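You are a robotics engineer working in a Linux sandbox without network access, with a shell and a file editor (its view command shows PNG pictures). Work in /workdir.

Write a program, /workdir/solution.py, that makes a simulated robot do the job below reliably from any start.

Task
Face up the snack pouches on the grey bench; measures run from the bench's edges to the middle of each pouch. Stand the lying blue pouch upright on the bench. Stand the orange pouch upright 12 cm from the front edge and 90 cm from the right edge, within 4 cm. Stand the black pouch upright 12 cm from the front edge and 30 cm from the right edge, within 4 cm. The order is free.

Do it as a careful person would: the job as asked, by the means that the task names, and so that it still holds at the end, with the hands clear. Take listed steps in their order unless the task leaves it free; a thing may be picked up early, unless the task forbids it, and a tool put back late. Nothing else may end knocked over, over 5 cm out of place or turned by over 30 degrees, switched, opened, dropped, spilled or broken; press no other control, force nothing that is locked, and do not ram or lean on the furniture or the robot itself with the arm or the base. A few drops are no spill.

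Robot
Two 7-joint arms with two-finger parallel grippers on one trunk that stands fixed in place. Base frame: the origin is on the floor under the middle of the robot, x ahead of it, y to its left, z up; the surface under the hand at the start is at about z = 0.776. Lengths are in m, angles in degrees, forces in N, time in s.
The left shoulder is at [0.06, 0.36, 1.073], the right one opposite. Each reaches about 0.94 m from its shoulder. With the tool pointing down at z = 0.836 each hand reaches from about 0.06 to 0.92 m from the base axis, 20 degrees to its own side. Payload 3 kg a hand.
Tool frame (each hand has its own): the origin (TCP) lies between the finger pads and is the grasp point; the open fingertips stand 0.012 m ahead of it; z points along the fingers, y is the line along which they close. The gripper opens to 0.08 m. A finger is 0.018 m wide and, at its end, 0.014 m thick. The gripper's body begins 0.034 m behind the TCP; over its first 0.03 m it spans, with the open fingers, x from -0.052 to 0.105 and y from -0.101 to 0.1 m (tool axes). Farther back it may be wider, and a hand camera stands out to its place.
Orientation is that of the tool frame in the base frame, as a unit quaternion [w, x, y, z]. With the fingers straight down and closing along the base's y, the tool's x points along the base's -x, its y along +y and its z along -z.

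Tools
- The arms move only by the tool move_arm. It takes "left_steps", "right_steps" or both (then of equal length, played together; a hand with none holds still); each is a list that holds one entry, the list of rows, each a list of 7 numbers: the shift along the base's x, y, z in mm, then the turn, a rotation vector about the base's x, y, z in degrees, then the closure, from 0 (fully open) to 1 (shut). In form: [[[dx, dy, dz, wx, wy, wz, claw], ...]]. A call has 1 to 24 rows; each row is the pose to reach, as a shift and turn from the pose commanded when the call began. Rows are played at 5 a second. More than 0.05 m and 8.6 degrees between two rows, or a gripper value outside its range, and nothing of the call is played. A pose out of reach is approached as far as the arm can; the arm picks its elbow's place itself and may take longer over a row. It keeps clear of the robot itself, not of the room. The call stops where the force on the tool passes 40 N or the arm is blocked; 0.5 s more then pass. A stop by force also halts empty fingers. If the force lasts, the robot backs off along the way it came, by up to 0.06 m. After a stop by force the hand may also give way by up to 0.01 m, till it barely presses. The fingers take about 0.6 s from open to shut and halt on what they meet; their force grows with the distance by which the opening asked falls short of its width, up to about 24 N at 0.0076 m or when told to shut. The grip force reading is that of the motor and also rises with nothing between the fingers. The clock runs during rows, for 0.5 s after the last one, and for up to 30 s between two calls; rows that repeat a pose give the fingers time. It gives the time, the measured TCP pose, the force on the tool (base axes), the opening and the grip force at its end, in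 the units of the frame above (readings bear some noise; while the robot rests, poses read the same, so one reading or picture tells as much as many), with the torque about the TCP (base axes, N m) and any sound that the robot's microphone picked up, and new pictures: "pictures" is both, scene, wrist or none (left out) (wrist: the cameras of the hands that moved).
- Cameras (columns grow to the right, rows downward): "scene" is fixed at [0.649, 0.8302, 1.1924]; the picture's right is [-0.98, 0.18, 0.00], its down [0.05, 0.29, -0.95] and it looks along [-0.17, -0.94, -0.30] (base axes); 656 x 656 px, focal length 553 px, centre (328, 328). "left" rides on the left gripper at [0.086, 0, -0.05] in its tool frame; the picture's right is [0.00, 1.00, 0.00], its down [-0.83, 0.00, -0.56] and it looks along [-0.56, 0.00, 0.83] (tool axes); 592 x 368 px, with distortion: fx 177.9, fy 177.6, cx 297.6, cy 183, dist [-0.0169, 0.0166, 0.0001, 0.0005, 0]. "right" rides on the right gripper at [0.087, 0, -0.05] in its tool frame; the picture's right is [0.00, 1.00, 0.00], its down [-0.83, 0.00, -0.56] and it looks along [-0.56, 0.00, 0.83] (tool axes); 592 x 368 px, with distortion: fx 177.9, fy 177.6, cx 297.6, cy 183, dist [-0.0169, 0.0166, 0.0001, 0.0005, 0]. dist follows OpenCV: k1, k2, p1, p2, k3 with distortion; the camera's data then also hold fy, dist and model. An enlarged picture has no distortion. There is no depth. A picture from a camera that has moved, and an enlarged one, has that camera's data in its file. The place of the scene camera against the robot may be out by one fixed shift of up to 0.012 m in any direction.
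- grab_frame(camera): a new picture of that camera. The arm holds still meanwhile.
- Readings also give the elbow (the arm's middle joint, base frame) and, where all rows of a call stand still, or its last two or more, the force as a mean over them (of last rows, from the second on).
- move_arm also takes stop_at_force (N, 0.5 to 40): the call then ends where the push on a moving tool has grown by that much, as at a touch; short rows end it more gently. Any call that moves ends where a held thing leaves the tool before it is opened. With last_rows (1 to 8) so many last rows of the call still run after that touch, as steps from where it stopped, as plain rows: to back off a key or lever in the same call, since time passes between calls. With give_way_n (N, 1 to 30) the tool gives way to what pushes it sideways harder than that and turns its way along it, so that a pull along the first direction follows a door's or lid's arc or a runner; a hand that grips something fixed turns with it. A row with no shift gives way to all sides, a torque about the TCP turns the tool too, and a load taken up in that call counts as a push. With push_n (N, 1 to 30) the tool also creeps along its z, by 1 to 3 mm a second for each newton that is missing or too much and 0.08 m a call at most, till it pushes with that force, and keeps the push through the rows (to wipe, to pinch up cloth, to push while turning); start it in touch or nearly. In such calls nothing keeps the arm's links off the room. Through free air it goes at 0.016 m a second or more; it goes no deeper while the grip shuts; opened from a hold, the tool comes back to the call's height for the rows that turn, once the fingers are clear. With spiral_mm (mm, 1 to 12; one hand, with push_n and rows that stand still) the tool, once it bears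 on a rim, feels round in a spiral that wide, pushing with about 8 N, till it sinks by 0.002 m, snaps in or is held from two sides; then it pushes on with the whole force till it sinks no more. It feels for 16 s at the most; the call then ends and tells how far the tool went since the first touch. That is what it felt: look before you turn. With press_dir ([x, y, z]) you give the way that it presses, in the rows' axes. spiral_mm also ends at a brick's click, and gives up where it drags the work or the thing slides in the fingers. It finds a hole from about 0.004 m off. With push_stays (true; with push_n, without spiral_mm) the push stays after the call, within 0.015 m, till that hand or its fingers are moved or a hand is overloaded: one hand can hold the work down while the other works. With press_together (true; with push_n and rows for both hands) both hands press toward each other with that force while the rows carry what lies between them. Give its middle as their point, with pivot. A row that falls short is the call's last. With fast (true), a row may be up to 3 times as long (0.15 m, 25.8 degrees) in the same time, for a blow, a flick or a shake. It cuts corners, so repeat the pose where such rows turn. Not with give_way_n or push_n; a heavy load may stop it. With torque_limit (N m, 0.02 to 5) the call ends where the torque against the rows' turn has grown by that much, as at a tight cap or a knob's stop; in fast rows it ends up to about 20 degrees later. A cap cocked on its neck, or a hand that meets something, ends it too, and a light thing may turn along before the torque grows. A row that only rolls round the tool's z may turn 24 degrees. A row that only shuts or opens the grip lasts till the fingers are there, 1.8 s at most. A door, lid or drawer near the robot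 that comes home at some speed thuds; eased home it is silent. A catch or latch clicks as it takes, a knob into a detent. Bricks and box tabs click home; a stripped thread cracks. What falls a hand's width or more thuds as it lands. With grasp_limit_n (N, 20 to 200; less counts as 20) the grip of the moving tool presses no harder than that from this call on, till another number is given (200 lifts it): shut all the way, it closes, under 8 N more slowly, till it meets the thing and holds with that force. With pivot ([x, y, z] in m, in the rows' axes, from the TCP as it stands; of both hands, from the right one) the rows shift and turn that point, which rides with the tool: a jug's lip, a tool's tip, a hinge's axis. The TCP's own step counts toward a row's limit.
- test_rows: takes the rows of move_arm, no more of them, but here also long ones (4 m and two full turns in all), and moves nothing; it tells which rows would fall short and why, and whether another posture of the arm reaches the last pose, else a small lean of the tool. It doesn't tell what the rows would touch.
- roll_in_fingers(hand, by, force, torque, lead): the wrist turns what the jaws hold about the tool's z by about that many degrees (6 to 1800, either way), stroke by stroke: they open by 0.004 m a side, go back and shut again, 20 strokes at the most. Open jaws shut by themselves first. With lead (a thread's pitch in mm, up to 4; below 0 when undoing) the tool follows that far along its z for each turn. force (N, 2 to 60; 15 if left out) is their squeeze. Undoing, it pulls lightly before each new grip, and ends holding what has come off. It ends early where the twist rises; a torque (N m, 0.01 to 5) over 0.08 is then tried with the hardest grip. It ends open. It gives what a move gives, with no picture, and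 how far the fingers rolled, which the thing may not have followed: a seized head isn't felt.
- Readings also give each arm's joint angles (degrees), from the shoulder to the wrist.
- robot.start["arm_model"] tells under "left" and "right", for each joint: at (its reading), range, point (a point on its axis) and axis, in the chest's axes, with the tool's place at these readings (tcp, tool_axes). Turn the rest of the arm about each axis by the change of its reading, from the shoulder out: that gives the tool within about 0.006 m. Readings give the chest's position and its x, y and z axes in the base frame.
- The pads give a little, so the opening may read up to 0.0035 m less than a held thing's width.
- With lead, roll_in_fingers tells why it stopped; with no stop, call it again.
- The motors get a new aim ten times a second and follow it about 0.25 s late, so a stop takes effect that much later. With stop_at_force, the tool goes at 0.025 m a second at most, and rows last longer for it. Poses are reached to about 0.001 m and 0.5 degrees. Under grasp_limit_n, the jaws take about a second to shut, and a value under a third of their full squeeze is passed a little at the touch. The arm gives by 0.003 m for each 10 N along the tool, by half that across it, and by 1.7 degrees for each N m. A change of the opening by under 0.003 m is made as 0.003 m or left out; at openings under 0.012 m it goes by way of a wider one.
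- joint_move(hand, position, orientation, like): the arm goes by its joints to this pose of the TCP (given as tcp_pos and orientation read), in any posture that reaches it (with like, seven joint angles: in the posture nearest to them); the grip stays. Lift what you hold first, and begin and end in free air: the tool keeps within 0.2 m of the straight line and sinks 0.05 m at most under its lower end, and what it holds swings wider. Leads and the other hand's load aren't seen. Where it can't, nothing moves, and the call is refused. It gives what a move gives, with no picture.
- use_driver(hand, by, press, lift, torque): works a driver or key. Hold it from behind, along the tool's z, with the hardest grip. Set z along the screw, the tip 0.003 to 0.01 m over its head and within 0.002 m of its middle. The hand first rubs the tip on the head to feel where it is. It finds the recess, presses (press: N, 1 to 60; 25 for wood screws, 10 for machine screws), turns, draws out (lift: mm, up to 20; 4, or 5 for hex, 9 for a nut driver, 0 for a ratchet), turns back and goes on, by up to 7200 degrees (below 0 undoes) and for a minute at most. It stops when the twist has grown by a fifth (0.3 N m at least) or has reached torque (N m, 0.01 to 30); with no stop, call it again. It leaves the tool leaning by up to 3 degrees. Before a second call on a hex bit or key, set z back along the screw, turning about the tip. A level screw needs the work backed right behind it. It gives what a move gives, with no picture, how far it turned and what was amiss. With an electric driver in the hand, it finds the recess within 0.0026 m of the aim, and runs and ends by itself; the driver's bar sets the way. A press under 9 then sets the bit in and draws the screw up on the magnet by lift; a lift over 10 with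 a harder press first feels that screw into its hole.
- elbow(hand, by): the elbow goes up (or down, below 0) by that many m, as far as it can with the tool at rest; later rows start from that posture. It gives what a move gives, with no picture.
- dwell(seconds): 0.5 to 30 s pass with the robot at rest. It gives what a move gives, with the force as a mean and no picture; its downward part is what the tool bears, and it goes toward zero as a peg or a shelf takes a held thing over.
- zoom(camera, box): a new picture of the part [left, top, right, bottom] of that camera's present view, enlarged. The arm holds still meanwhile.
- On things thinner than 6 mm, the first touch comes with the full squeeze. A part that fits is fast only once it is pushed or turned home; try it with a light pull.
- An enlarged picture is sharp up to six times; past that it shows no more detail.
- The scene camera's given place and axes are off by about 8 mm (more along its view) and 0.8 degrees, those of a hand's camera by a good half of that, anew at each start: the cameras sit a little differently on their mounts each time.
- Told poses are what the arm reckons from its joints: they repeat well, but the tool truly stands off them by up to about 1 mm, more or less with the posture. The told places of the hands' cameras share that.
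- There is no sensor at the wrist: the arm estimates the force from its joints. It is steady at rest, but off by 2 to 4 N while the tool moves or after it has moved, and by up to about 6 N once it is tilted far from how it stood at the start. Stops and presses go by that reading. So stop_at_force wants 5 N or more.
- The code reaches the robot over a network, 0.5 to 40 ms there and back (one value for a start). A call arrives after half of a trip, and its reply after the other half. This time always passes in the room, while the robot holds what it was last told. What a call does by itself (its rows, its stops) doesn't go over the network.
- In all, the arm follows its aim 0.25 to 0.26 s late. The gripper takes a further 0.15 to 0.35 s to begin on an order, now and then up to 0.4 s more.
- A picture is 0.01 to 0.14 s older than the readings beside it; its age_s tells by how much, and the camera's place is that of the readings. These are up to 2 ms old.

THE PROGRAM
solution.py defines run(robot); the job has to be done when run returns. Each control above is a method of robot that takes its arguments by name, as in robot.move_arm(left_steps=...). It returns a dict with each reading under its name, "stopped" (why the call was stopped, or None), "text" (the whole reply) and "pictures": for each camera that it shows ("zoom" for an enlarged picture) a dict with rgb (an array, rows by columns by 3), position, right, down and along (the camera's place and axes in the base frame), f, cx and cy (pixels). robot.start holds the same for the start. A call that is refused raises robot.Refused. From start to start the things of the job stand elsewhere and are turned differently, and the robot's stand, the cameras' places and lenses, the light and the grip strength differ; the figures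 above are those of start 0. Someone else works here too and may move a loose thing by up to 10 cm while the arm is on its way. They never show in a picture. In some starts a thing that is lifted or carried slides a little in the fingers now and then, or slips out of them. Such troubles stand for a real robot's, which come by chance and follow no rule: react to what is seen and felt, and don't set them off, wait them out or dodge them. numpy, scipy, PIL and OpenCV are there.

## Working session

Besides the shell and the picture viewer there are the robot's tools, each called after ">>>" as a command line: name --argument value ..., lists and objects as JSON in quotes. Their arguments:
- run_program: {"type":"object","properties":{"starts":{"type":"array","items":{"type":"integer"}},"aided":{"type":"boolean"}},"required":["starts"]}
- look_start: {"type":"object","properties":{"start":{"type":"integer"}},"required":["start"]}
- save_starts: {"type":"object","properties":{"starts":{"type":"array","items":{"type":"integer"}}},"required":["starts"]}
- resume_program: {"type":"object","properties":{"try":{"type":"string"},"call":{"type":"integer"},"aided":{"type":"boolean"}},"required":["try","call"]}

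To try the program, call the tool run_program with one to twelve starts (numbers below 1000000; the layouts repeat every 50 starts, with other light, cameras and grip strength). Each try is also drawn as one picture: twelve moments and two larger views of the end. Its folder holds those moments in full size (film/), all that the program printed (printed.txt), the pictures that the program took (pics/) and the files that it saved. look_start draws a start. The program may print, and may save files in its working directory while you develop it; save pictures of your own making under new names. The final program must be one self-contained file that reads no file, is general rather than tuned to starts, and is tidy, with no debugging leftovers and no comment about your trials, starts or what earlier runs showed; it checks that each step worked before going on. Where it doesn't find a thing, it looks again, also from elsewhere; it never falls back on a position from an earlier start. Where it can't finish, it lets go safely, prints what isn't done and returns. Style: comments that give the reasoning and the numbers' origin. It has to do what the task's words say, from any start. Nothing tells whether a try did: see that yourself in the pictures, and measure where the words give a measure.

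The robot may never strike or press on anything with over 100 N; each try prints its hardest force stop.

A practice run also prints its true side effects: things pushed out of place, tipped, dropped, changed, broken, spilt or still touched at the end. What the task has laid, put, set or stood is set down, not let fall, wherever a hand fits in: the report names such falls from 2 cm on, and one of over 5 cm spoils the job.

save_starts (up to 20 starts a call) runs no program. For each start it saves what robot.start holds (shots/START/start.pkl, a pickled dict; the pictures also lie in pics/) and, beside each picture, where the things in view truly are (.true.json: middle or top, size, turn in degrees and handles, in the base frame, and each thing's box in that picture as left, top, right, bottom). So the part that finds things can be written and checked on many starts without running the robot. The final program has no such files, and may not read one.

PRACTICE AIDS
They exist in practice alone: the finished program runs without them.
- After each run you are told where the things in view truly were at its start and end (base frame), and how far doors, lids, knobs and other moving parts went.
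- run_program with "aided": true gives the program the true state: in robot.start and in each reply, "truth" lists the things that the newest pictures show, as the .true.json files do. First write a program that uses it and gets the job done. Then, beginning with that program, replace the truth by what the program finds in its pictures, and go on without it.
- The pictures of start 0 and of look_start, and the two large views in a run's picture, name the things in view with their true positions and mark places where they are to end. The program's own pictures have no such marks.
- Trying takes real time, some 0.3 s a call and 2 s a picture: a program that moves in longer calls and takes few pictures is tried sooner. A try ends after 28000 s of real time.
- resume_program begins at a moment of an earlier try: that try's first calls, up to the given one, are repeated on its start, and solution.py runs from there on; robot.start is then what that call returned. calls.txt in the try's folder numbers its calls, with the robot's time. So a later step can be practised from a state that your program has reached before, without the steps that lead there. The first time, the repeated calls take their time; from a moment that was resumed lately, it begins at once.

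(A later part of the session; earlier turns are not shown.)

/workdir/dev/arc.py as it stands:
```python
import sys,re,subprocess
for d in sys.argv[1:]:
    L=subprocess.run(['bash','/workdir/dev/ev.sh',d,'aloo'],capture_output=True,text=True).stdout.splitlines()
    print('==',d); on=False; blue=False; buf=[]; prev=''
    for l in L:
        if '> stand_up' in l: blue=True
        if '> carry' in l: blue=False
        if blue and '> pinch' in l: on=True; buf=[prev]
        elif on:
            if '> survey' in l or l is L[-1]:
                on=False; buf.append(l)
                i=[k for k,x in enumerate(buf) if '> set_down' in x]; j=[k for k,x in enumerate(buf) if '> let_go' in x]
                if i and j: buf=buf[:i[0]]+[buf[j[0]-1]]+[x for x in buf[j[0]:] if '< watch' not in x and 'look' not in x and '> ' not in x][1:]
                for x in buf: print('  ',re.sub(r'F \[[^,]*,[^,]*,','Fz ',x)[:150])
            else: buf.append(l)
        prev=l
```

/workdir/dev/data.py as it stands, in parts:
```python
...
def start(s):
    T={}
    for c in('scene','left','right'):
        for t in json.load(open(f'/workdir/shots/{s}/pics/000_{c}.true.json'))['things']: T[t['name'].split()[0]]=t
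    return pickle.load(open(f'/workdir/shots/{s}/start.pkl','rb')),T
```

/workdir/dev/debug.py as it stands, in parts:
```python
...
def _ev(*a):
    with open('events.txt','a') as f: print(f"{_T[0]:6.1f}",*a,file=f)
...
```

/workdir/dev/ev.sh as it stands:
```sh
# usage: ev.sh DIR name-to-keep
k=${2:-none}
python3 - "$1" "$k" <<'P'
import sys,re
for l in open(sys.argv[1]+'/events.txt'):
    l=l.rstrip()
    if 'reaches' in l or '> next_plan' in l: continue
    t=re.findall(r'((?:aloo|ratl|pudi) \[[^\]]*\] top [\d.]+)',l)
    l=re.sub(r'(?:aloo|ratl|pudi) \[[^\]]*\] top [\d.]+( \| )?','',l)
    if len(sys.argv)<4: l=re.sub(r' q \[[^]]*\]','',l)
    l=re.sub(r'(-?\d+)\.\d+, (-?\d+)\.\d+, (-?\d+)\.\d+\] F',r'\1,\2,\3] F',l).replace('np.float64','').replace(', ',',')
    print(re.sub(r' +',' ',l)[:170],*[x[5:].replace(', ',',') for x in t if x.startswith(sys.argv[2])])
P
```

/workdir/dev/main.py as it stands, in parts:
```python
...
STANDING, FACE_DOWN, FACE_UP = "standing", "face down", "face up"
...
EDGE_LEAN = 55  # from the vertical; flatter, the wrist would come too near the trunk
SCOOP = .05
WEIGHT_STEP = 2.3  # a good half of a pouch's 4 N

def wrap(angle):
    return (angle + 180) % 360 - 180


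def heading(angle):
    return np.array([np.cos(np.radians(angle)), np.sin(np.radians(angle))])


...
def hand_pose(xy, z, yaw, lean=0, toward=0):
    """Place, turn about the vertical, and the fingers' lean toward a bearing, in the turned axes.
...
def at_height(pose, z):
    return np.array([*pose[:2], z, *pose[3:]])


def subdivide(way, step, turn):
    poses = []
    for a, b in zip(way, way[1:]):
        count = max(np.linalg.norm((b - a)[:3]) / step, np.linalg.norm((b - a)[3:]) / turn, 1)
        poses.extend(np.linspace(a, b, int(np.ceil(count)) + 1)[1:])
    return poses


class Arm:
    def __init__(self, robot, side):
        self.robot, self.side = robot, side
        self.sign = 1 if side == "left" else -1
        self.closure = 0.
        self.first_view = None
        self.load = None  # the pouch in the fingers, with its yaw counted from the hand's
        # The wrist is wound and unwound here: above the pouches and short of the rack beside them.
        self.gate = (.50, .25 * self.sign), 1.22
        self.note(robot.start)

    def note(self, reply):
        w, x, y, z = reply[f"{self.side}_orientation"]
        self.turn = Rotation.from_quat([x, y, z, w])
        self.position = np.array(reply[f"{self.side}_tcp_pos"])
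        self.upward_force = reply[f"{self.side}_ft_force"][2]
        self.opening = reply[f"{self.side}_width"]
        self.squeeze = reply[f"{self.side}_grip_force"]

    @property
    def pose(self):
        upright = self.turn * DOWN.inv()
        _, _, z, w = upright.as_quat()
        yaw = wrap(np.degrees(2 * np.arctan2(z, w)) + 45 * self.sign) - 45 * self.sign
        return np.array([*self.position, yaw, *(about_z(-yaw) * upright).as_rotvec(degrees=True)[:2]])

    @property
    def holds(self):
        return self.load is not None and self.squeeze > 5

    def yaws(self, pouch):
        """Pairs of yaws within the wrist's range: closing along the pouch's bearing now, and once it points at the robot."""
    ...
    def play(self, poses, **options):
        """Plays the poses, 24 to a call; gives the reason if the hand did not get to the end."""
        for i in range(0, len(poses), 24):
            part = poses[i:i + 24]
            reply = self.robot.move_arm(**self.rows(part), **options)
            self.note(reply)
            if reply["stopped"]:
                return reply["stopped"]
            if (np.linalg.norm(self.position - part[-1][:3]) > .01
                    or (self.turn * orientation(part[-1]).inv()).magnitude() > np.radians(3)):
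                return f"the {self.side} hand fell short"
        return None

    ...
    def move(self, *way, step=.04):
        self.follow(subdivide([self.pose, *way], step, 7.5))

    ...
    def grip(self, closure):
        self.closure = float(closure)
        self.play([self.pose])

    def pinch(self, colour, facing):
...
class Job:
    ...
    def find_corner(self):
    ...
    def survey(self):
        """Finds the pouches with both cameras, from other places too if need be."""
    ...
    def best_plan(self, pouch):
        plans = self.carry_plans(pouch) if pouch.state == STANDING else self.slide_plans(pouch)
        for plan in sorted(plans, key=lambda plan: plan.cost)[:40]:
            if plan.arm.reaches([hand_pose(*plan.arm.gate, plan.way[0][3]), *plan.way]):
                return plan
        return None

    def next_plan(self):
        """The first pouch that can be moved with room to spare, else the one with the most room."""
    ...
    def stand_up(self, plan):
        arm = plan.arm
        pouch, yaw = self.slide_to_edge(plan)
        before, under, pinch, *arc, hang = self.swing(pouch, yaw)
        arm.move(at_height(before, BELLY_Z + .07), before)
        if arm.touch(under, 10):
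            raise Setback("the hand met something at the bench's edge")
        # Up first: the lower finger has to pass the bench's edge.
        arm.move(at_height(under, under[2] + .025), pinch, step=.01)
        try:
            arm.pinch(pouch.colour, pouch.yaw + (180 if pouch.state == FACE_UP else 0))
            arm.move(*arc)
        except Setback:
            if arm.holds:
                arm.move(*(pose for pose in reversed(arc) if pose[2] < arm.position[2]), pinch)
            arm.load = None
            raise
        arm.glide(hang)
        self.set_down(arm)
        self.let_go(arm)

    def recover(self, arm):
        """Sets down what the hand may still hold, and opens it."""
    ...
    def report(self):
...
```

```bash
cd /workdir && bash dev/ev.sh runs/021_start24 aloo | awk '$1>45 && $1<170' | cut -c1-210
```

```text
 46.1 l [0.475,0.319,1.041,-90,0,0] F [-0.2,-2.1,0.9] w 0.016 0.1  [0.549,-0.02,0.814] top 0.852
 47.4 l [0.475,0.319,1.041,-90,0,0] F [-0.1,-2.1,0.9] w 0.0596 0.1  [0.549,-0.02,0.814] top 0.852
 47.4 > watch
 47.4 look 6 right  [0.549,-0.02,0.814] top 0.852
 47.4 < watch orange standing [0.473,0.303] -178 b 0 fit 0.49 sc 0.018
 49.5 l [0.475,0.32,1.089,-90,0,0] F [0.2,-1.2,-2.7] w 0.0596 0.1  [0.549,-0.02,0.814] top 0.852
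 49.5 > watch
 49.5 look 7 right  [0.549,-0.02,0.814] top 0.852
 49.5 < watch orange standing [0.471,0.307] -175 b 0 fit 0.50 sc 0.019
 49.5 > survey
 54.4 l [0.3,0.24,1.32,0,-0,-16] F [0.2,-2.5,-1.1] w 0.0596 0.0  [0.549,-0.02,0.814] top 0.852
 54.4 look 8 left  [0.549,-0.02,0.814] top 0.852
 54.4 look 9 right  [0.549,-0.02,0.814] top 0.852
 54.4 find orange standing [0.483,0.313] -180 b 0 fit 0.61 sc 0.081
 54.4 find blue face down [0.55,-0.027] -180 b 0 fit 0.61 sc 0.106
 54.4 find black standing [0.736,-0.315] -24 b 0.012 fit 0.76 sc 0.101
 54.4 < next_plan ('right','blue',(0.459),(-1.54),[0.59,-0.027,0.852,90.0,-8.0,-0.0],[0.617,0.019,1.082,90.0,-10.0,0.0])
 54.4 > stand_up
 64.5 r [0.489,-0.026,1.139,89,-8,0] F [0.8,0.4,-1.0] w 0.0561 0.0  [0.549,-0.02,0.814] top 0.852
 66.4 r [0.491,-0.028,0.923,90,-7,-0] F [0.8,0.8,1.6] w 0.0561 0.1  [0.549,-0.02,0.814] top 0.852
 66.4 look 10 right  [0.549,-0.02,0.814] top 0.852
 66.4 find blue face down [0.545,-0.026] 179 b 0 fit 0.85 sc 0.707
 69.2 r [0.586,-0.027,0.877,88,-8,-0] F [0.3,-1.4,-0.2] w 0.0561 0.1  [0.471,-0.085,0.814] top 0.852
 71.3 r [0.585,-0.027,0.85,88,-7,-0] F [-0.5,1.4,3.7] w 0.0561 0.1 stopped in row 3 (right hand): the force on the tool changed by as much as was asked; the  [0.47,-0.084,0.8] top 0.849
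 71.3 look 11 right  [0.47,-0.084,0.8] top 0.849
 71.3 find None
 71.3 SETBACK stand_up the blue pouch is not where it lay
 71.3 > recover
 73.0 r [0.586,-0.027,0.85,88,-7,-0] F [0.4,1.2,3.8] w 0.0598 0.0  [0.469,-0.084,0.8] top 0.849
 73.0 > survey
 78.4 r [0.334,-0.242,1.302,14,-0,-13] F [0.9,-0.9,0.7] w 0.0601 0.0  [0.47,-0.085,0.8] top 0.848
 79.3 r [0.299,-0.24,1.32,0,0,-16] F [-0.3,-0.5,0.0] w 0.0601 0.0  [0.47,-0.085,0.8] top 0.848
 79.3 look 12 left  [0.47,-0.085,0.8] top 0.848
 79.3 look 13 right  [0.47,-0.085,0.8] top 0.848
 79.3 find orange standing [0.482,0.313] -180 b 0 fit 0.62 sc 0.081
 79.3 find blue face down [0.477,-0.089] -173 b 0 fit 0.56 sc 0.108
 79.3 find black standing [0.735,-0.316] -24 b 0.012 fit 0.77 sc 0.102
 79.3 < next_plan ('right','blue',(0.397),(-1.77),[0.517,-0.084,0.852,97.082,-8.0,-0.0],[0.617,0.019,1.082,90.0,-10.0,-0.0])
 79.3 > stand_up
 88.5 r [0.417,-0.096,1.139,96,-8,0] F [1.7,0.2,-0.4] w 0.0561 0.0  [0.47,-0.085,0.8] top 0.848
 90.5 r [0.418,-0.096,0.923,97,-7,-0] F [0.8,-0.5,0.9] w 0.0561 0.1  [0.47,-0.085,0.8] top 0.848
 90.5 look 14 right  [0.47,-0.085,0.8] top 0.848
 90.5 find blue face down [0.466,-0.09] -173 b 0 fit 0.77 sc 0.652
 92.7 r [0.506,-0.085,0.877,97,-8,-0] F [0.5,-0.2,1.1] w 0.0561 0.0  [0.47,-0.085,0.8] top 0.848
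 94.7 r [0.507,-0.085,0.852,97,-8,-0] F [0.1,0.0,4.1] w 0.0561 0.1 stopped in row 3 (right hand): the force on the tool changed by as much as was asked; the  [0.47,-0.085,0.8] top 0.848
 94.7 look 15 right  [0.47,-0.085,0.8] top 0.848
 94.7 find blue face down [0.488,-0.083] -173 b 0 fit 0.41 sc 0.473
 96.0 r [0.506,-0.085,0.849,97,-8,-0] F [0.1,-1.1,9.1] w 0.0561 0.1  [0.47,-0.085,0.799] top 0.848
 98.9 r [0.48,0.022,0.848,89,-8,0] F [2.6,-5.4,11.1] w 0.0563 0.5  [0.446,0.013,0.802] top 0.858
 100.4 r [0.378,0.021,0.917,90,-7,0] F [-0.1,0.0,-0.6] w 0.0561 0.1  [0.446,0.011,0.799] top 0.848
 100.4 look 16 right  [0.446,0.011,0.799] top 0.848
 100.4 find blue face down [0.442,0.008] -177 b 0 fit 0.74 sc 0.672
 103.7 r [0.287,0.001,0.787,93,-55,-0] F [-1.1,1.7,-0.3] w 0.0561 0.1  [0.446,0.011,0.799] top 0.848
 106.0 r [0.332,0.001,0.789,92,-54,-0] F [0.5,2.4,-1.2] w 0.0561 0.0  [0.446,0.011,0.799] top 0.848
 107.5 r [0.343,0.003,0.826,93,-54,0] F [0.0,2.7,-0.5] w 0.0563 0.0  [0.448,0.011,0.804] top 0.848
 107.5 > pinch
 108.8 r [0.343,0.003,0.826,93,-54,0] F [-0.9,3.4,-1.1] w 0.0015 20.7  [0.459,0.011,0.81] top 0.847
 113.0 r [0.619,0.017,1.033,93,-10,0] F [-1.9,-0.8,3.0] w 0.0019 20.9  [0.626,0.022,0.915] top 1.064
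 114.3 r [0.62,0.017,1.079,92,-9,0] F [-0.2,-0.7,-2.6] w 0.0019 21.2  [0.619,0.012,0.937] top 1.085
 114.3 > set_down
 115.1 r [0.62,0.016,1.077,92,-9,0] F [0.7,0.4,-3.7] w 0.0017 20.8  [0.621,0.016,0.937] top 1.086
 115.8 r [0.619,0.016,1.07,92,-9,0] F [0.6,-1.2,-4.1] w 0.0019 21.0  [0.622,0.01,0.93] top 1.077
 116.6 r [0.62,0.017,1.064,92,-9,0] F [-0.2,1.6,-2.5] w 0.0017 20.5  [0.623,0.02,0.922] top 1.073
 117.3 r [0.62,0.017,1.06,92,-9,-0] F [-0.4,0.4,-0.3] w 0.0017 21.2  [0.621,0.019,0.921] top 1.072
 118.0 r [0.62,0.017,1.054,92,-9,0] F [-1.0,0.7,-0.6] w 0.0019 21.4  [0.62,0.019,0.919] top 1.071
 118.0 > let_go
 118.9 r [0.62,0.017,1.054,92,-9,0] F [-0.7,0.1,1.4] w 0.0158 0.1  [0.59,0.032,0.915] top 1.051
 120.2 r [0.62,0.017,1.054,92,-9,0] F [-0.6,0.0,1.4] w 0.0601 0.0  [0.607,0.028,0.916] top 1.057
 120.2 > watch
 120.2 look 17 left  [0.607,0.028,0.916] top 1.057
 120.2 < watch blue standing [0.618,0.027] 179 b 0.024 fit 0.40 sc 0.030
 122.2 r [0.62,0.017,1.1,92,-9,0] F [-1.6,-0.5,0.5] w 0.0601 0.1  [0.606,0.028,0.916] top 1.056
 122.2 > watch
 122.2 look 18 left  [0.606,0.028,0.916] top 1.056
 122.2 < watch blue standing [0.614,0.027] 177 b 0.024 fit 0.50 sc 0.038
 122.2 > survey
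 127.8 r [0.301,-0.241,1.319,-0,0,-15] F [1.4,0.3,-0.5] w 0.0601 0.2  [0.606,0.028,0.916] top 1.056
 127.8 look 19 left  [0.606,0.028,0.916] top 1.056
 127.8 look 20 right  [0.606,0.028,0.916] top 1.056
 127.8 find orange standing [0.482,0.313] -180 b 0 fit 0.61 sc 0.080
 127.8 find blue standing [0.613,0.024] 176 b 0.024 fit 0.47 sc 0.063
 127.8 find black standing [0.735,-0.315] -24 b 0.012 fit 0.75 sc 0.100
 127.8 < next_plan ('right','black',(0.166),(-2.12),[0.742,-0.318,1.028,65.569,-0.0,-0.0],[0.474,-0.281,1.082,-90.0,0.0,-0.0])
 127.8 > carry
 137.3 r [0.742,-0.318,1.09,66,-0,0] F [0.4,-1.8,-0.7] w 0.08 0.2  [0.606,0.028,0.916] top 1.056
 137.3 > confirm
 137.3 > watch
 137.3 look 21 left  [0.606,0.028,0.916] top 1.056
 137.3 < watch black standing [0.751,-0.325] -27 b 0.024 fit 0.79 sc 0.044
 140.9 r [0.742,-0.318,1.027,65,0,0] F [-0.4,-0.9,0.4] w 0.08 0.1  [0.606,0.028,0.916] top 1.056
 140.9 > confirm
 140.9 > watch
 140.9 look 22 left  [0.606,0.028,0.916] top 1.056
 140.9 < watch black standing [0.749,-0.323] -26 b 0.012 fit 0.69 sc 0.037
 140.9 > pinch
 143.0 r [0.742,-0.318,1.028,65,-0,0] F [-1.1,-0.5,0.9] w 0.0015 21.0  [0.606,0.028,0.916] top 1.056
 144.3 r [0.742,-0.319,1.082,65,0,0] F [0.3,-0.5,-4.0] w 0.0019 20.9  [0.606,0.028,0.916] top 1.056
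 148.8 r [0.475,-0.28,1.082,65,0,-0] F [1.0,0.1,-3.8] w 0.0011 20.9  [0.606,0.028,0.916] top 1.056
 154.1 r [0.475,-0.281,1.082,-65,0,-0] F [0.1,0.2,-5.1] w 0.0002 18.7  [0.606,0.028,0.916] top 1.056
 156.2 r [0.474,-0.281,1.082,-90,-0,0] F [-1.8,-1.0,-3.7] w 0.0002 21.9  [0.606,0.028,0.916] top 1.056
 156.2 > set_down
 156.9 r [0.474,-0.281,1.077,-90,-0,0] F [-0.9,-0.4,-2.9] w 0.0006 21.3  [0.606,0.028,0.916] top 1.056
 157.7 r [0.474,-0.281,1.072,-90,-0,0] F [-0.3,-0.3,-1.6] w 0.0013 23.6  [0.606,0.028,0.916] top 1.056
 158.4 r [0.474,-0.28,1.067,-90,-0,0] F [0.6,-0.2,-3.0] w 0.0008 21.2  [0.606,0.028,0.916] top 1.056
 159.1 r [0.475,-0.282,1.062,-90,-0,0] F [0.7,-0.5,-4.4] w 0.0002 22.3  [0.606,0.028,0.916] top 1.056
 159.8 r [0.474,-0.28,1.058,-90,-0,0] F [-0.2,-1.0,-0.9] w 0.0008 20.4  [0.606,0.028,0.916] top 1.056
 160.5 r [0.474,-0.281,1.052,-90,0,0] F [-0.3,-0.9,-2.0] w 0.0008 22.6  [0.606,0.028,0.916] top 1.056
 160.5 > let_go
 161.6 r [0.474,-0.281,1.052,-90,0,0] F [-0.4,-1.0,0.0] w 0.0158 0.0  [0.606,0.028,0.916] top 1.056
 163.1 r [0.474,-0.281,1.051,-90,0,0] F [0.0,-0.8,-0.4] w 0.0596 0.0  [0.606,0.028,0.916] top 1.056
 163.1 > watch
 163.1 look 23 left  [0.606,0.028,0.916] top 1.056
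 163.1 < watch black standing [0.482,-0.301] 161 b 0.024 fit 0.61 sc 0.029
 165.3 r [0.474,-0.282,1.099,-90,0,0] F [-1.5,1.0,0.4] w 0.0596 0.1  [0.606,0.028,0.916] top 1.056
 165.3 > watch
 165.3 look 24 left  [0.606,0.028,0.916] top 1.056
 165.3 < watch black standing [0.44,-0.283] 176 b 0 fit 0.57 sc 0.021
 168.5 r [0.451,-0.274,1.023,-90,0,0] F [-0.5,-0.9,1.4] w 0.0596 0.1  [0.606,0.028,0.916] top 1.056
 168.5 > watch
 168.5 look 25 left  [0.606,0.028,0.916] top 1.056
 168.5 < watch black standing [0.43,-0.275] 176 b 0.024 fit 0.56 sc 0.017
```

```bash
cd /workdir && bash dev/ev.sh runs/021_start24 pudi | awk '$1>140' | cut -c1-210
```

```text
 140.9 r [0.742,-0.318,1.027,65,0,0] F [-0.4,-0.9,0.4] w 0.08 0.1  [0.731,-0.317,0.917] top 1.058
 140.9 > confirm
 140.9 > watch
 140.9 look 22 left  [0.731,-0.317,0.917] top 1.058
 140.9 < watch black standing [0.749,-0.323] -26 b 0.012 fit 0.69 sc 0.037
 140.9 > pinch
 143.0 r [0.742,-0.318,1.028,65,-0,0] F [-1.1,-0.5,0.9] w 0.0015 21.0  [0.736,-0.316,0.917] top 1.063
 144.3 r [0.742,-0.319,1.082,65,0,0] F [0.3,-0.5,-4.0] w 0.0019 20.9  [0.736,-0.322,0.959] top 1.104
 148.8 r [0.475,-0.28,1.082,65,0,-0] F [1.0,0.1,-3.8] w 0.0011 20.9  [0.466,-0.29,0.952] top 1.099
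 154.1 r [0.475,-0.281,1.082,-65,0,-0] F [0.1,0.2,-5.1] w 0.0002 18.7  [0.475,-0.28,0.952] top 1.101
 156.2 r [0.474,-0.281,1.082,-90,-0,0] F [-1.8,-1.0,-3.7] w 0.0002 21.9  [0.475,-0.277,0.952] top 1.1
 156.2 > set_down
 156.9 r [0.474,-0.281,1.077,-90,-0,0] F [-0.9,-0.4,-2.9] w 0.0006 21.3  [0.476,-0.28,0.946] top 1.094
 157.7 r [0.474,-0.281,1.072,-90,-0,0] F [-0.3,-0.3,-1.6] w 0.0013 23.6  [0.476,-0.276,0.94] top 1.088
 158.4 r [0.474,-0.28,1.067,-90,-0,0] F [0.6,-0.2,-3.0] w 0.0008 21.2  [0.474,-0.273,0.933] top 1.083
 159.1 r [0.475,-0.282,1.062,-90,-0,0] F [0.7,-0.5,-4.4] w 0.0002 22.3  [0.474,-0.287,0.927] top 1.08
 159.8 r [0.474,-0.28,1.058,-90,-0,0] F [-0.2,-1.0,-0.9] w 0.0008 20.4  [0.473,-0.284,0.925] top 1.078
 160.5 r [0.474,-0.281,1.052,-90,0,0] F [-0.3,-0.9,-2.0] w 0.0008 22.6  [0.475,-0.286,0.921] top 1.072
 160.5 > let_go
 161.6 r [0.474,-0.281,1.052,-90,0,0] F [-0.4,-1.0,0.0] w 0.0158 0.0  [0.472,-0.297,0.917] top 1.06
 163.1 r [0.474,-0.281,1.051,-90,0,0] F [0.0,-0.8,-0.4] w 0.0596 0.0  [0.466,-0.297,0.917] top 1.059
 163.1 > watch
 163.1 look 23 left  [0.465,-0.297,0.917] top 1.059
 163.1 < watch black standing [0.482,-0.301] 161 b 0.024 fit 0.61 sc 0.029
 165.3 r [0.474,-0.282,1.099,-90,0,0] F [-1.5,1.0,0.4] w 0.0596 0.1  [0.427,-0.274,0.917] top 1.062
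 165.3 > watch
 165.3 look 24 left  [0.427,-0.275,0.917] top 1.063
 165.3 < watch black standing [0.44,-0.283] 176 b 0 fit 0.57 sc 0.021
 168.5 r [0.451,-0.274,1.023,-90,0,0] F [-0.5,-0.9,1.4] w 0.0596 0.1  [0.416,-0.272,0.917] top 1.058
 168.5 > watch
 168.5 look 25 left  [0.416,-0.272,0.917] top 1.058
 168.5 < watch black standing [0.43,-0.275] 176 b 0.024 fit 0.56 sc 0.017
 171.1 r [0.451,-0.274,1.098,-90,-0,0] F [0.3,0.3,1.9] w 0.0596 0.0  [0.417,-0.272,0.917] top 1.058
 171.1 > watch
 171.1 look 26 left  [0.417,-0.272,0.917] top 1.058
 171.1 < watch black standing [0.432,-0.277] 177 b 0.024 fit 0.60 sc 0.017
 171.1 > survey
 175.8 r [0.3,-0.239,1.32,0,0,-16] F [0.4,0.8,0.4] w 0.0596 0.1  [0.417,-0.272,0.917] top 1.058
 175.8 look 27 left  [0.417,-0.272,0.917] top 1.058
 175.8 look 28 right  [0.417,-0.272,0.917] top 1.058
 175.8 find orange standing [0.482,0.313] -180 b 0 fit 0.61 sc 0.081
 175.8 find blue standing [0.611,0.024] 177 b 0.024 fit 0.48 sc 0.065
 175.8 find black standing [0.424,-0.274] 174 b 0.024 fit 0.48 sc 0.043
 175.8 < next_plan ('right','black',(0.268),(-2.74),[0.41,-0.273,1.028,-95.81,0.0,0.0],[0.474,-0.281,1.082,-90.0,0.0,0.0])
 175.8 > carry
 185.1 r [0.41,-0.273,1.089,-95,-0,0] F [0.6,0.1,0.6] w 0.0796 0.2  [0.417,-0.272,0.917] top 1.058
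 185.1 > confirm
 185.1 > watch
 185.1 look 29 left  [0.417,-0.272,0.917] top 1.058
 185.1 < watch black standing [0.432,-0.274] 178 b 0.024 fit 0.60 sc 0.017
 188.6 r [0.411,-0.272,1.028,-95,0,-0] F [0.1,-1.4,1.7] w 0.0796 0.0  [0.417,-0.272,0.917] top 1.058
 188.6 > confirm
 188.6 > watch
 188.6 look 30 left  [0.417,-0.272,0.917] top 1.058
 188.6 < watch black standing [0.432,-0.274] 178 b 0.024 fit 0.61 sc 0.017
 188.6 > pinch
 190.8 r [0.41,-0.273,1.028,-95,0,-0] F [-0.5,-1.5,1.9] w 0.0017 20.9  [0.417,-0.271,0.917] top 1.061
 192.1 r [0.41,-0.273,1.083,-95,0,-0] F [0.5,0.3,-2.0] w 0.0 16.7  [0.415,-0.277,0.95] top 1.096
 193.6 r [0.474,-0.281,1.081,-95,-0,-0] F [-0.4,0.2,-3.9] w 0.0 16.7  [0.473,-0.279,0.949] top 1.096
 194.9 r [0.474,-0.281,1.082,-90,-0,0] F [1.1,-1.1,-3.4] w 0.0 14.9  [0.476,-0.276,0.951] top 1.098
 194.9 > set_down
 195.7 r [0.474,-0.281,1.077,-90,-0,0] F [0.9,-0.4,-3.6] w 0.0 18.1  [0.475,-0.276,0.945] top 1.094
 196.4 r [0.475,-0.281,1.073,-90,-0,0] F [-0.1,0.0,-1.7] w 0.0 17.2  [0.474,-0.275,0.941] top 1.088
 197.1 r [0.474,-0.281,1.066,-90,-0,0] F [0.6,-0.3,-2.3] w 0.0 16.3  [0.474,-0.275,0.935] top 1.082
 197.8 r [0.474,-0.28,1.063,-89,-0,0] F [-1.0,-0.6,-2.0] w 0.0 16.6  [0.476,-0.274,0.931] top 1.079
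 198.5 r [0.475,-0.281,1.058,-90,-0,0] F [-0.7,-0.8,-2.5] w 0.0 18.9  [0.475,-0.278,0.926] top 1.073
 199.2 r [0.475,-0.28,1.052,-90,-0,0] F [-0.5,-1.7,-2.4] w 0.0 15.4  [0.476,-0.278,0.92] top 1.067
 199.9 r [0.474,-0.281,1.048,-90,-0,0] F [-0.5,-1.4,-0.3] w 0.0 17.3  [0.476,-0.278,0.918] top 1.064
 200.7 r [0.474,-0.28,1.044,-89,0,0] F [0.0,-1.2,1.5] w 0.0 16.7  [0.476,-0.278,0.917] top 1.062
 200.7 > let_go
 201.8 r [0.474,-0.28,1.042,-89,0,0] F [0.0,-1.1,1.1] w 0.016 0.0  [0.474,-0.279,0.917] top 1.06
 203.4 r [0.474,-0.28,1.042,-89,0,0] F [-0.1,-0.9,1.4] w 0.0598 0.1  [0.473,-0.28,0.917] top 1.058
 203.4 > watch
 203.4 look 31 left  [0.473,-0.28,0.917] top 1.058
 203.4 < watch black standing [0.488,-0.286] 174 b 0.024 fit 0.64 sc 0.023
 205.4 r [0.474,-0.281,1.089,-89,0,0] F [-0.1,-0.1,1.7] w 0.0598 0.1  [0.473,-0.28,0.917] top 1.058
 205.4 > watch
 205.4 look 32 left  [0.473,-0.28,0.917] top 1.058
 205.4 < watch black standing [0.488,-0.286] 174 b 0.024 fit 0.66 sc 0.024
 205.4 > survey
 210.1 r [0.301,-0.24,1.32,0,0,-16] F [0.5,0.9,0.1] w 0.0598 0.0  [0.473,-0.28,0.917] top 1.058
 210.1 look 33 left  [0.473,-0.28,0.917] top 1.058
 210.1 look 34 right  [0.473,-0.28,0.917] top 1.058
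 210.1 find orange standing [0.482,0.313] -180 b 0 fit 0.61 sc 0.081
 210.1 find blue standing [0.611,0.024] 176 b 0.024 fit 0.47 sc 0.063
 210.1 find black standing [0.479,-0.282] 171 b 0.024 fit 0.44 sc 0.050
 210.1 < next_plan None
```

```bash
cd /workdir && for s in 0 3 7 11 17 18 19 20 21 22 23 24; do echo "== $s: $(grep -c '< watch' runs/021_start$s/events.txt) watches; $(grep -c 'stopped in row .*force on the tool changed' runs/021_start$s/events.txt) touches; $(grep -c '> carry' runs/021_start$s/events.txt) carries; $(grep -c '> stand_up' runs/021_start$s/events.txt) standups"; done; python3 dev/arc.py runs/021_start{0,7,21} | cut -c1-200 | head -70
```

```text
== 0: 10 watches; 1 touches; 2 carries; 1 standups
== 3: 10 watches; 1 touches; 2 carries; 1 standups
== 7: 10 watches; 1 touches; 2 carries; 1 standups
== 11: 10 watches; 1 touches; 2 carries; 1 standups
== 17: 10 watches; 1 touches; 2 carries; 1 standups
== 18: 10 watches; 1 touches; 2 carries; 1 standups
== 19: 10 watches; 1 touches; 2 carries; 1 standups
== 20: 20 watches; 1 touches; 4 carries; 1 standups
== 21: 12 watches; 1 touches; 2 carries; 1 standups
== 22: 10 watches; 1 touches; 2 carries; 1 standups
== 23: 10 watches; 1 touches; 2 carries; 1 standups
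== 24: 16 watches; 2 touches; 3 carries; 2 standups
== runs/021_start0
    82.9 r [0.379,-0.039,0.826,87,-55,-0] Fz -0.8] w 0.0562 0.4  [0.484,-0.028,0.804] top 0.848
    84.4 r [0.38,-0.038,0.826,87,-55,-0] Fz -0.6] w 0.0019 23.4  [0.496,-0.031,0.81] top 0.848
    88.6 r [0.655,-0.052,1.034,87,-9,0] Fz 1.6] w 0.0019 23.8  [0.657,-0.036,0.914] top 1.065
    90.0 r [0.655,-0.052,1.082,86,-9,-0] Fz -5.4] w 0.0019 23.9  [0.655,-0.065,0.936] top 1.088
    93.7 r [0.655,-0.052,1.056,86,-9,-0] Fz -0.3] w 0.0019 24.2  [0.652,-0.06,0.918] top 1.064
    96.1 r [0.655,-0.052,1.056,86,-9,-0] Fz 0.9] w 0.0603 0.1  [0.634,-0.062,0.915] top 1.055
    98.2 r [0.654,-0.052,1.101,86,-9,0] Fz -2.2] w 0.0603 0.0  [0.642,-0.062,0.916] top 1.058
== runs/021_start7
    91.6 r [0.434,0.031,0.827,91,-54,0] Fz -2.6] w 0.0562 1.2  [0.54,0.037,0.804] top 0.848
    93.2 r [0.434,0.031,0.826,91,-55,0] Fz -0.7] w 0.001 33.7  [0.551,0.036,0.809] top 0.847
    97.3 r [0.71,0.038,1.033,91,-9,-0] Fz 3.3] w 0.0 24.4  [0.716,0.038,0.915] top 1.061
    98.6 r [0.71,0.038,1.082,91,-9,0] Fz -4.5] w 0.0 24.1  [0.707,0.034,0.936] top 1.089
    102.9 r [0.71,0.039,1.053,91,-10,0] Fz 0.0] w 0.0001 33.2  [0.704,0.041,0.917] top 1.063
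    105.6 r [0.71,0.039,1.053,91,-10,0] Fz 0.6] w 0.06 0.0  [0.696,0.042,0.916] top 1.058
    107.7 r [0.71,0.039,1.096,91,-10,0] Fz -0.9] w 0.06 0.0  [0.693,0.042,0.916] top 1.057
== runs/021_start21
    81.6 r [0.435,0.06,0.825,87,-55,0] Fz 3.0] w 0.0563 0.0  [0.54,0.065,0.804] top 0.848
    82.9 r [0.436,0.06,0.826,87,-54,0] Fz 4.0] w 0.0013 34.3  [0.551,0.065,0.81] top 0.848
    87.0 r [0.71,0.047,1.034,86,-9,-0] Fz 4.0] w 0.0013 33.6  [0.716,0.059,0.915] top 1.068
    88.5 r [0.712,0.047,1.08,87,-10,-0] Fz -4.2] w 0.001 33.8  [0.712,0.046,0.937] top 1.087
    92.2 r [0.712,0.046,1.055,87,-10,-0] Fz 1.8] w 0.0 25.1  [0.709,0.048,0.917] top 1.064
    94.6 r [0.712,0.046,1.053,87,-9,-0] Fz 0.5] w 0.0598 0.0  [0.72,0.048,0.919] top 1.066
    96.6 r [0.712,0.046,1.099,87,-9,-0] Fz -2.2] w 0.0598 0.1  [0.738,0.036,0.944] top 1.11
    99.9 r [0.737,0.042,1.026,87,-10,0] Fz 1.7] w 0.0598 0.1  [0.721,0.042,0.916] top 1.056
    102.5 r [0.736,0.042,1.099,87,-10,0] Fz -1.1] w 0.0598 0.1  [0.723,0.042,0.916] top 1.057
```

```bash
cd /workdir && python3 - <<'P'
s=open('dev/main.py').read()
s=s.replace('''        self.load = None  # the pouch in the fingers, with its yaw counted from the hand's
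''','''        self.load = None  # the pouch last pinched, until it is let go; its yaw counts from the hand's
        self.holds = False  # empty fingers read as much force as full ones, so the robot's word tells
''')
s=s.replace('''    @property
    def holds(self):
        return self.load is not None and self.squeeze > 5

''','')
s=s.replace('''            if reply["stopped"]:
                return reply["stopped"]
''','''            if reply["stopped"]:
                self.holds &= "left the tool" not in reply["stopped"]
                return reply["stopped"]
''')
s=s.replace('''        self.closure = float(closure)
        self.play([self.pose])
''','''        self.closure, self.holds = float(closure), closure == 1
        self.play([self.pose])
''')
s=s.replace('''                arm.move(*(pose for pose in reversed(arc) if pose[2] < arm.position[2]), pinch)
            arm.load = None
            raise
''','''                arm.move(*(pose for pose in reversed(arc) if pose[2] < arm.position[2]), pinch)
            arm.load = None
            arm.grip(.3)
            raise
''')
s=s.replace('''SCOOP = .05
''','''SCOOP = .05  # at this height over the bench a lifted seal slopes like the leaning pads
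''')
open('dev/main.py','w').write(s)
P
cat > dev/x_topple.py <<'P'


# ======== experiment: topple a pouch, then do the job ========
def _topple(job, colour, toward):
    p=job.pouches[colour]; arm=job.arms[0 if p.xy[1]>.1 else 1]
    d=min((p.yaw,p.yaw+180),key=lambda a:abs(wrap(a-toward)))
    yaw=min((d+90+180*k for k in range(-3,3)),key=lambda a:abs(a+45*arm.sign))
    arm.closure=.9
    a=hand_pose(p.xy-.05*heading(d),1.0+.03,yaw); b=hand_pose(p.xy+.1*heading(d),1.0+.02,yaw)
    _ev('TOPPLE',colour,d)
    arm.move(hand_pose(*arm.gate,yaw),at_height(a,1.12),a)
    arm.play(subdivide([arm.pose,b],.015,7))
    arm.play([arm.pose]*8)
def run(robot):
    job=Job(robot)
    v=VARIANTS[int(round(abs(robot.start['left_tcp_pos'][0])*1e4))%len(VARIANTS)]
    print('variant',v)
    job.corner=job.find_corner(); job.survey()
    colour,first,toward=v
    if first:
        plan=job.best_plan(job.pouches[colour])
        try: (job.carry if plan.pouch.state==STANDING else job.stand_up)(plan)
        except Setback as e: print('exp setback',e); job.recover(plan.arm)
        job.survey()
    _topple(job,colour,toward)
    job.survey()
    for _ in range(7):
        plan=job.next_plan()
        if plan is None: break
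        try: (job.carry if plan.pouch.state==STANDING else job.stand_up)(plan)
        except Setback as e: print('Looking again:',e); job.recover(plan.arm)
        job.survey()
    job.report()
VARIANTS=[('orange',True,0),('black',True,0),('blue',True,0),('orange',False,180),('black',False,180)]
P
cat dev/main.py dev/debug.py dev/x_topple.py > solution.py; ls shots | head -40; python3 - <<'P'
import pickle,glob
V=[('orange',True,0),('black',True,0),('blue',True,0),('orange',False,180),('black',False,180)]
for f in sorted(glob.glob('/workdir/shots/*/start.pkl'),key=lambda f:int(f.split('/')[-2])):
    d=pickle.load(open(f,'rb')); print(f.split('/')[-2],V[int(round(abs(d['left_tcp_pos'][0])*1e4))%5])
P
```

```text
0
1
10
11
12
13
14
15
16
17
18
19
2
20
21
22
23
24
25
26
27
28
29
3
4
5
6
7
8
9
0 ('black', False, 180)
1 ('orange', True, 0)
2 ('orange', False, 180)
3 ('black', True, 0)
4 ('blue', True, 0)
5 ('orange', False, 180)
6 ('black', False, 180)
7 ('orange', False, 180)
8 ('black', True, 0)
9 ('blue', True, 0)
10 ('blue', True, 0)
11 ('orange', True, 0)
12 ('black', False, 180)
13 ('black', False, 180)
14 ('black', True, 0)
15 ('black', True, 0)
16 ('orange', False, 180)
17 ('black', True, 0)
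18 ('black', True, 0)
19 ('black', False, 180)
20 ('black', False, 180)
21 ('blue', True, 0)
22 ('black', False, 180)
23 ('blue', True, 0)
24 ('black', False, 180)
25 ('blue', True, 0)
26 ('orange', True, 0)
27 ('orange', False, 180)
28 ('orange', True, 0)
29 ('orange', True, 0)
```

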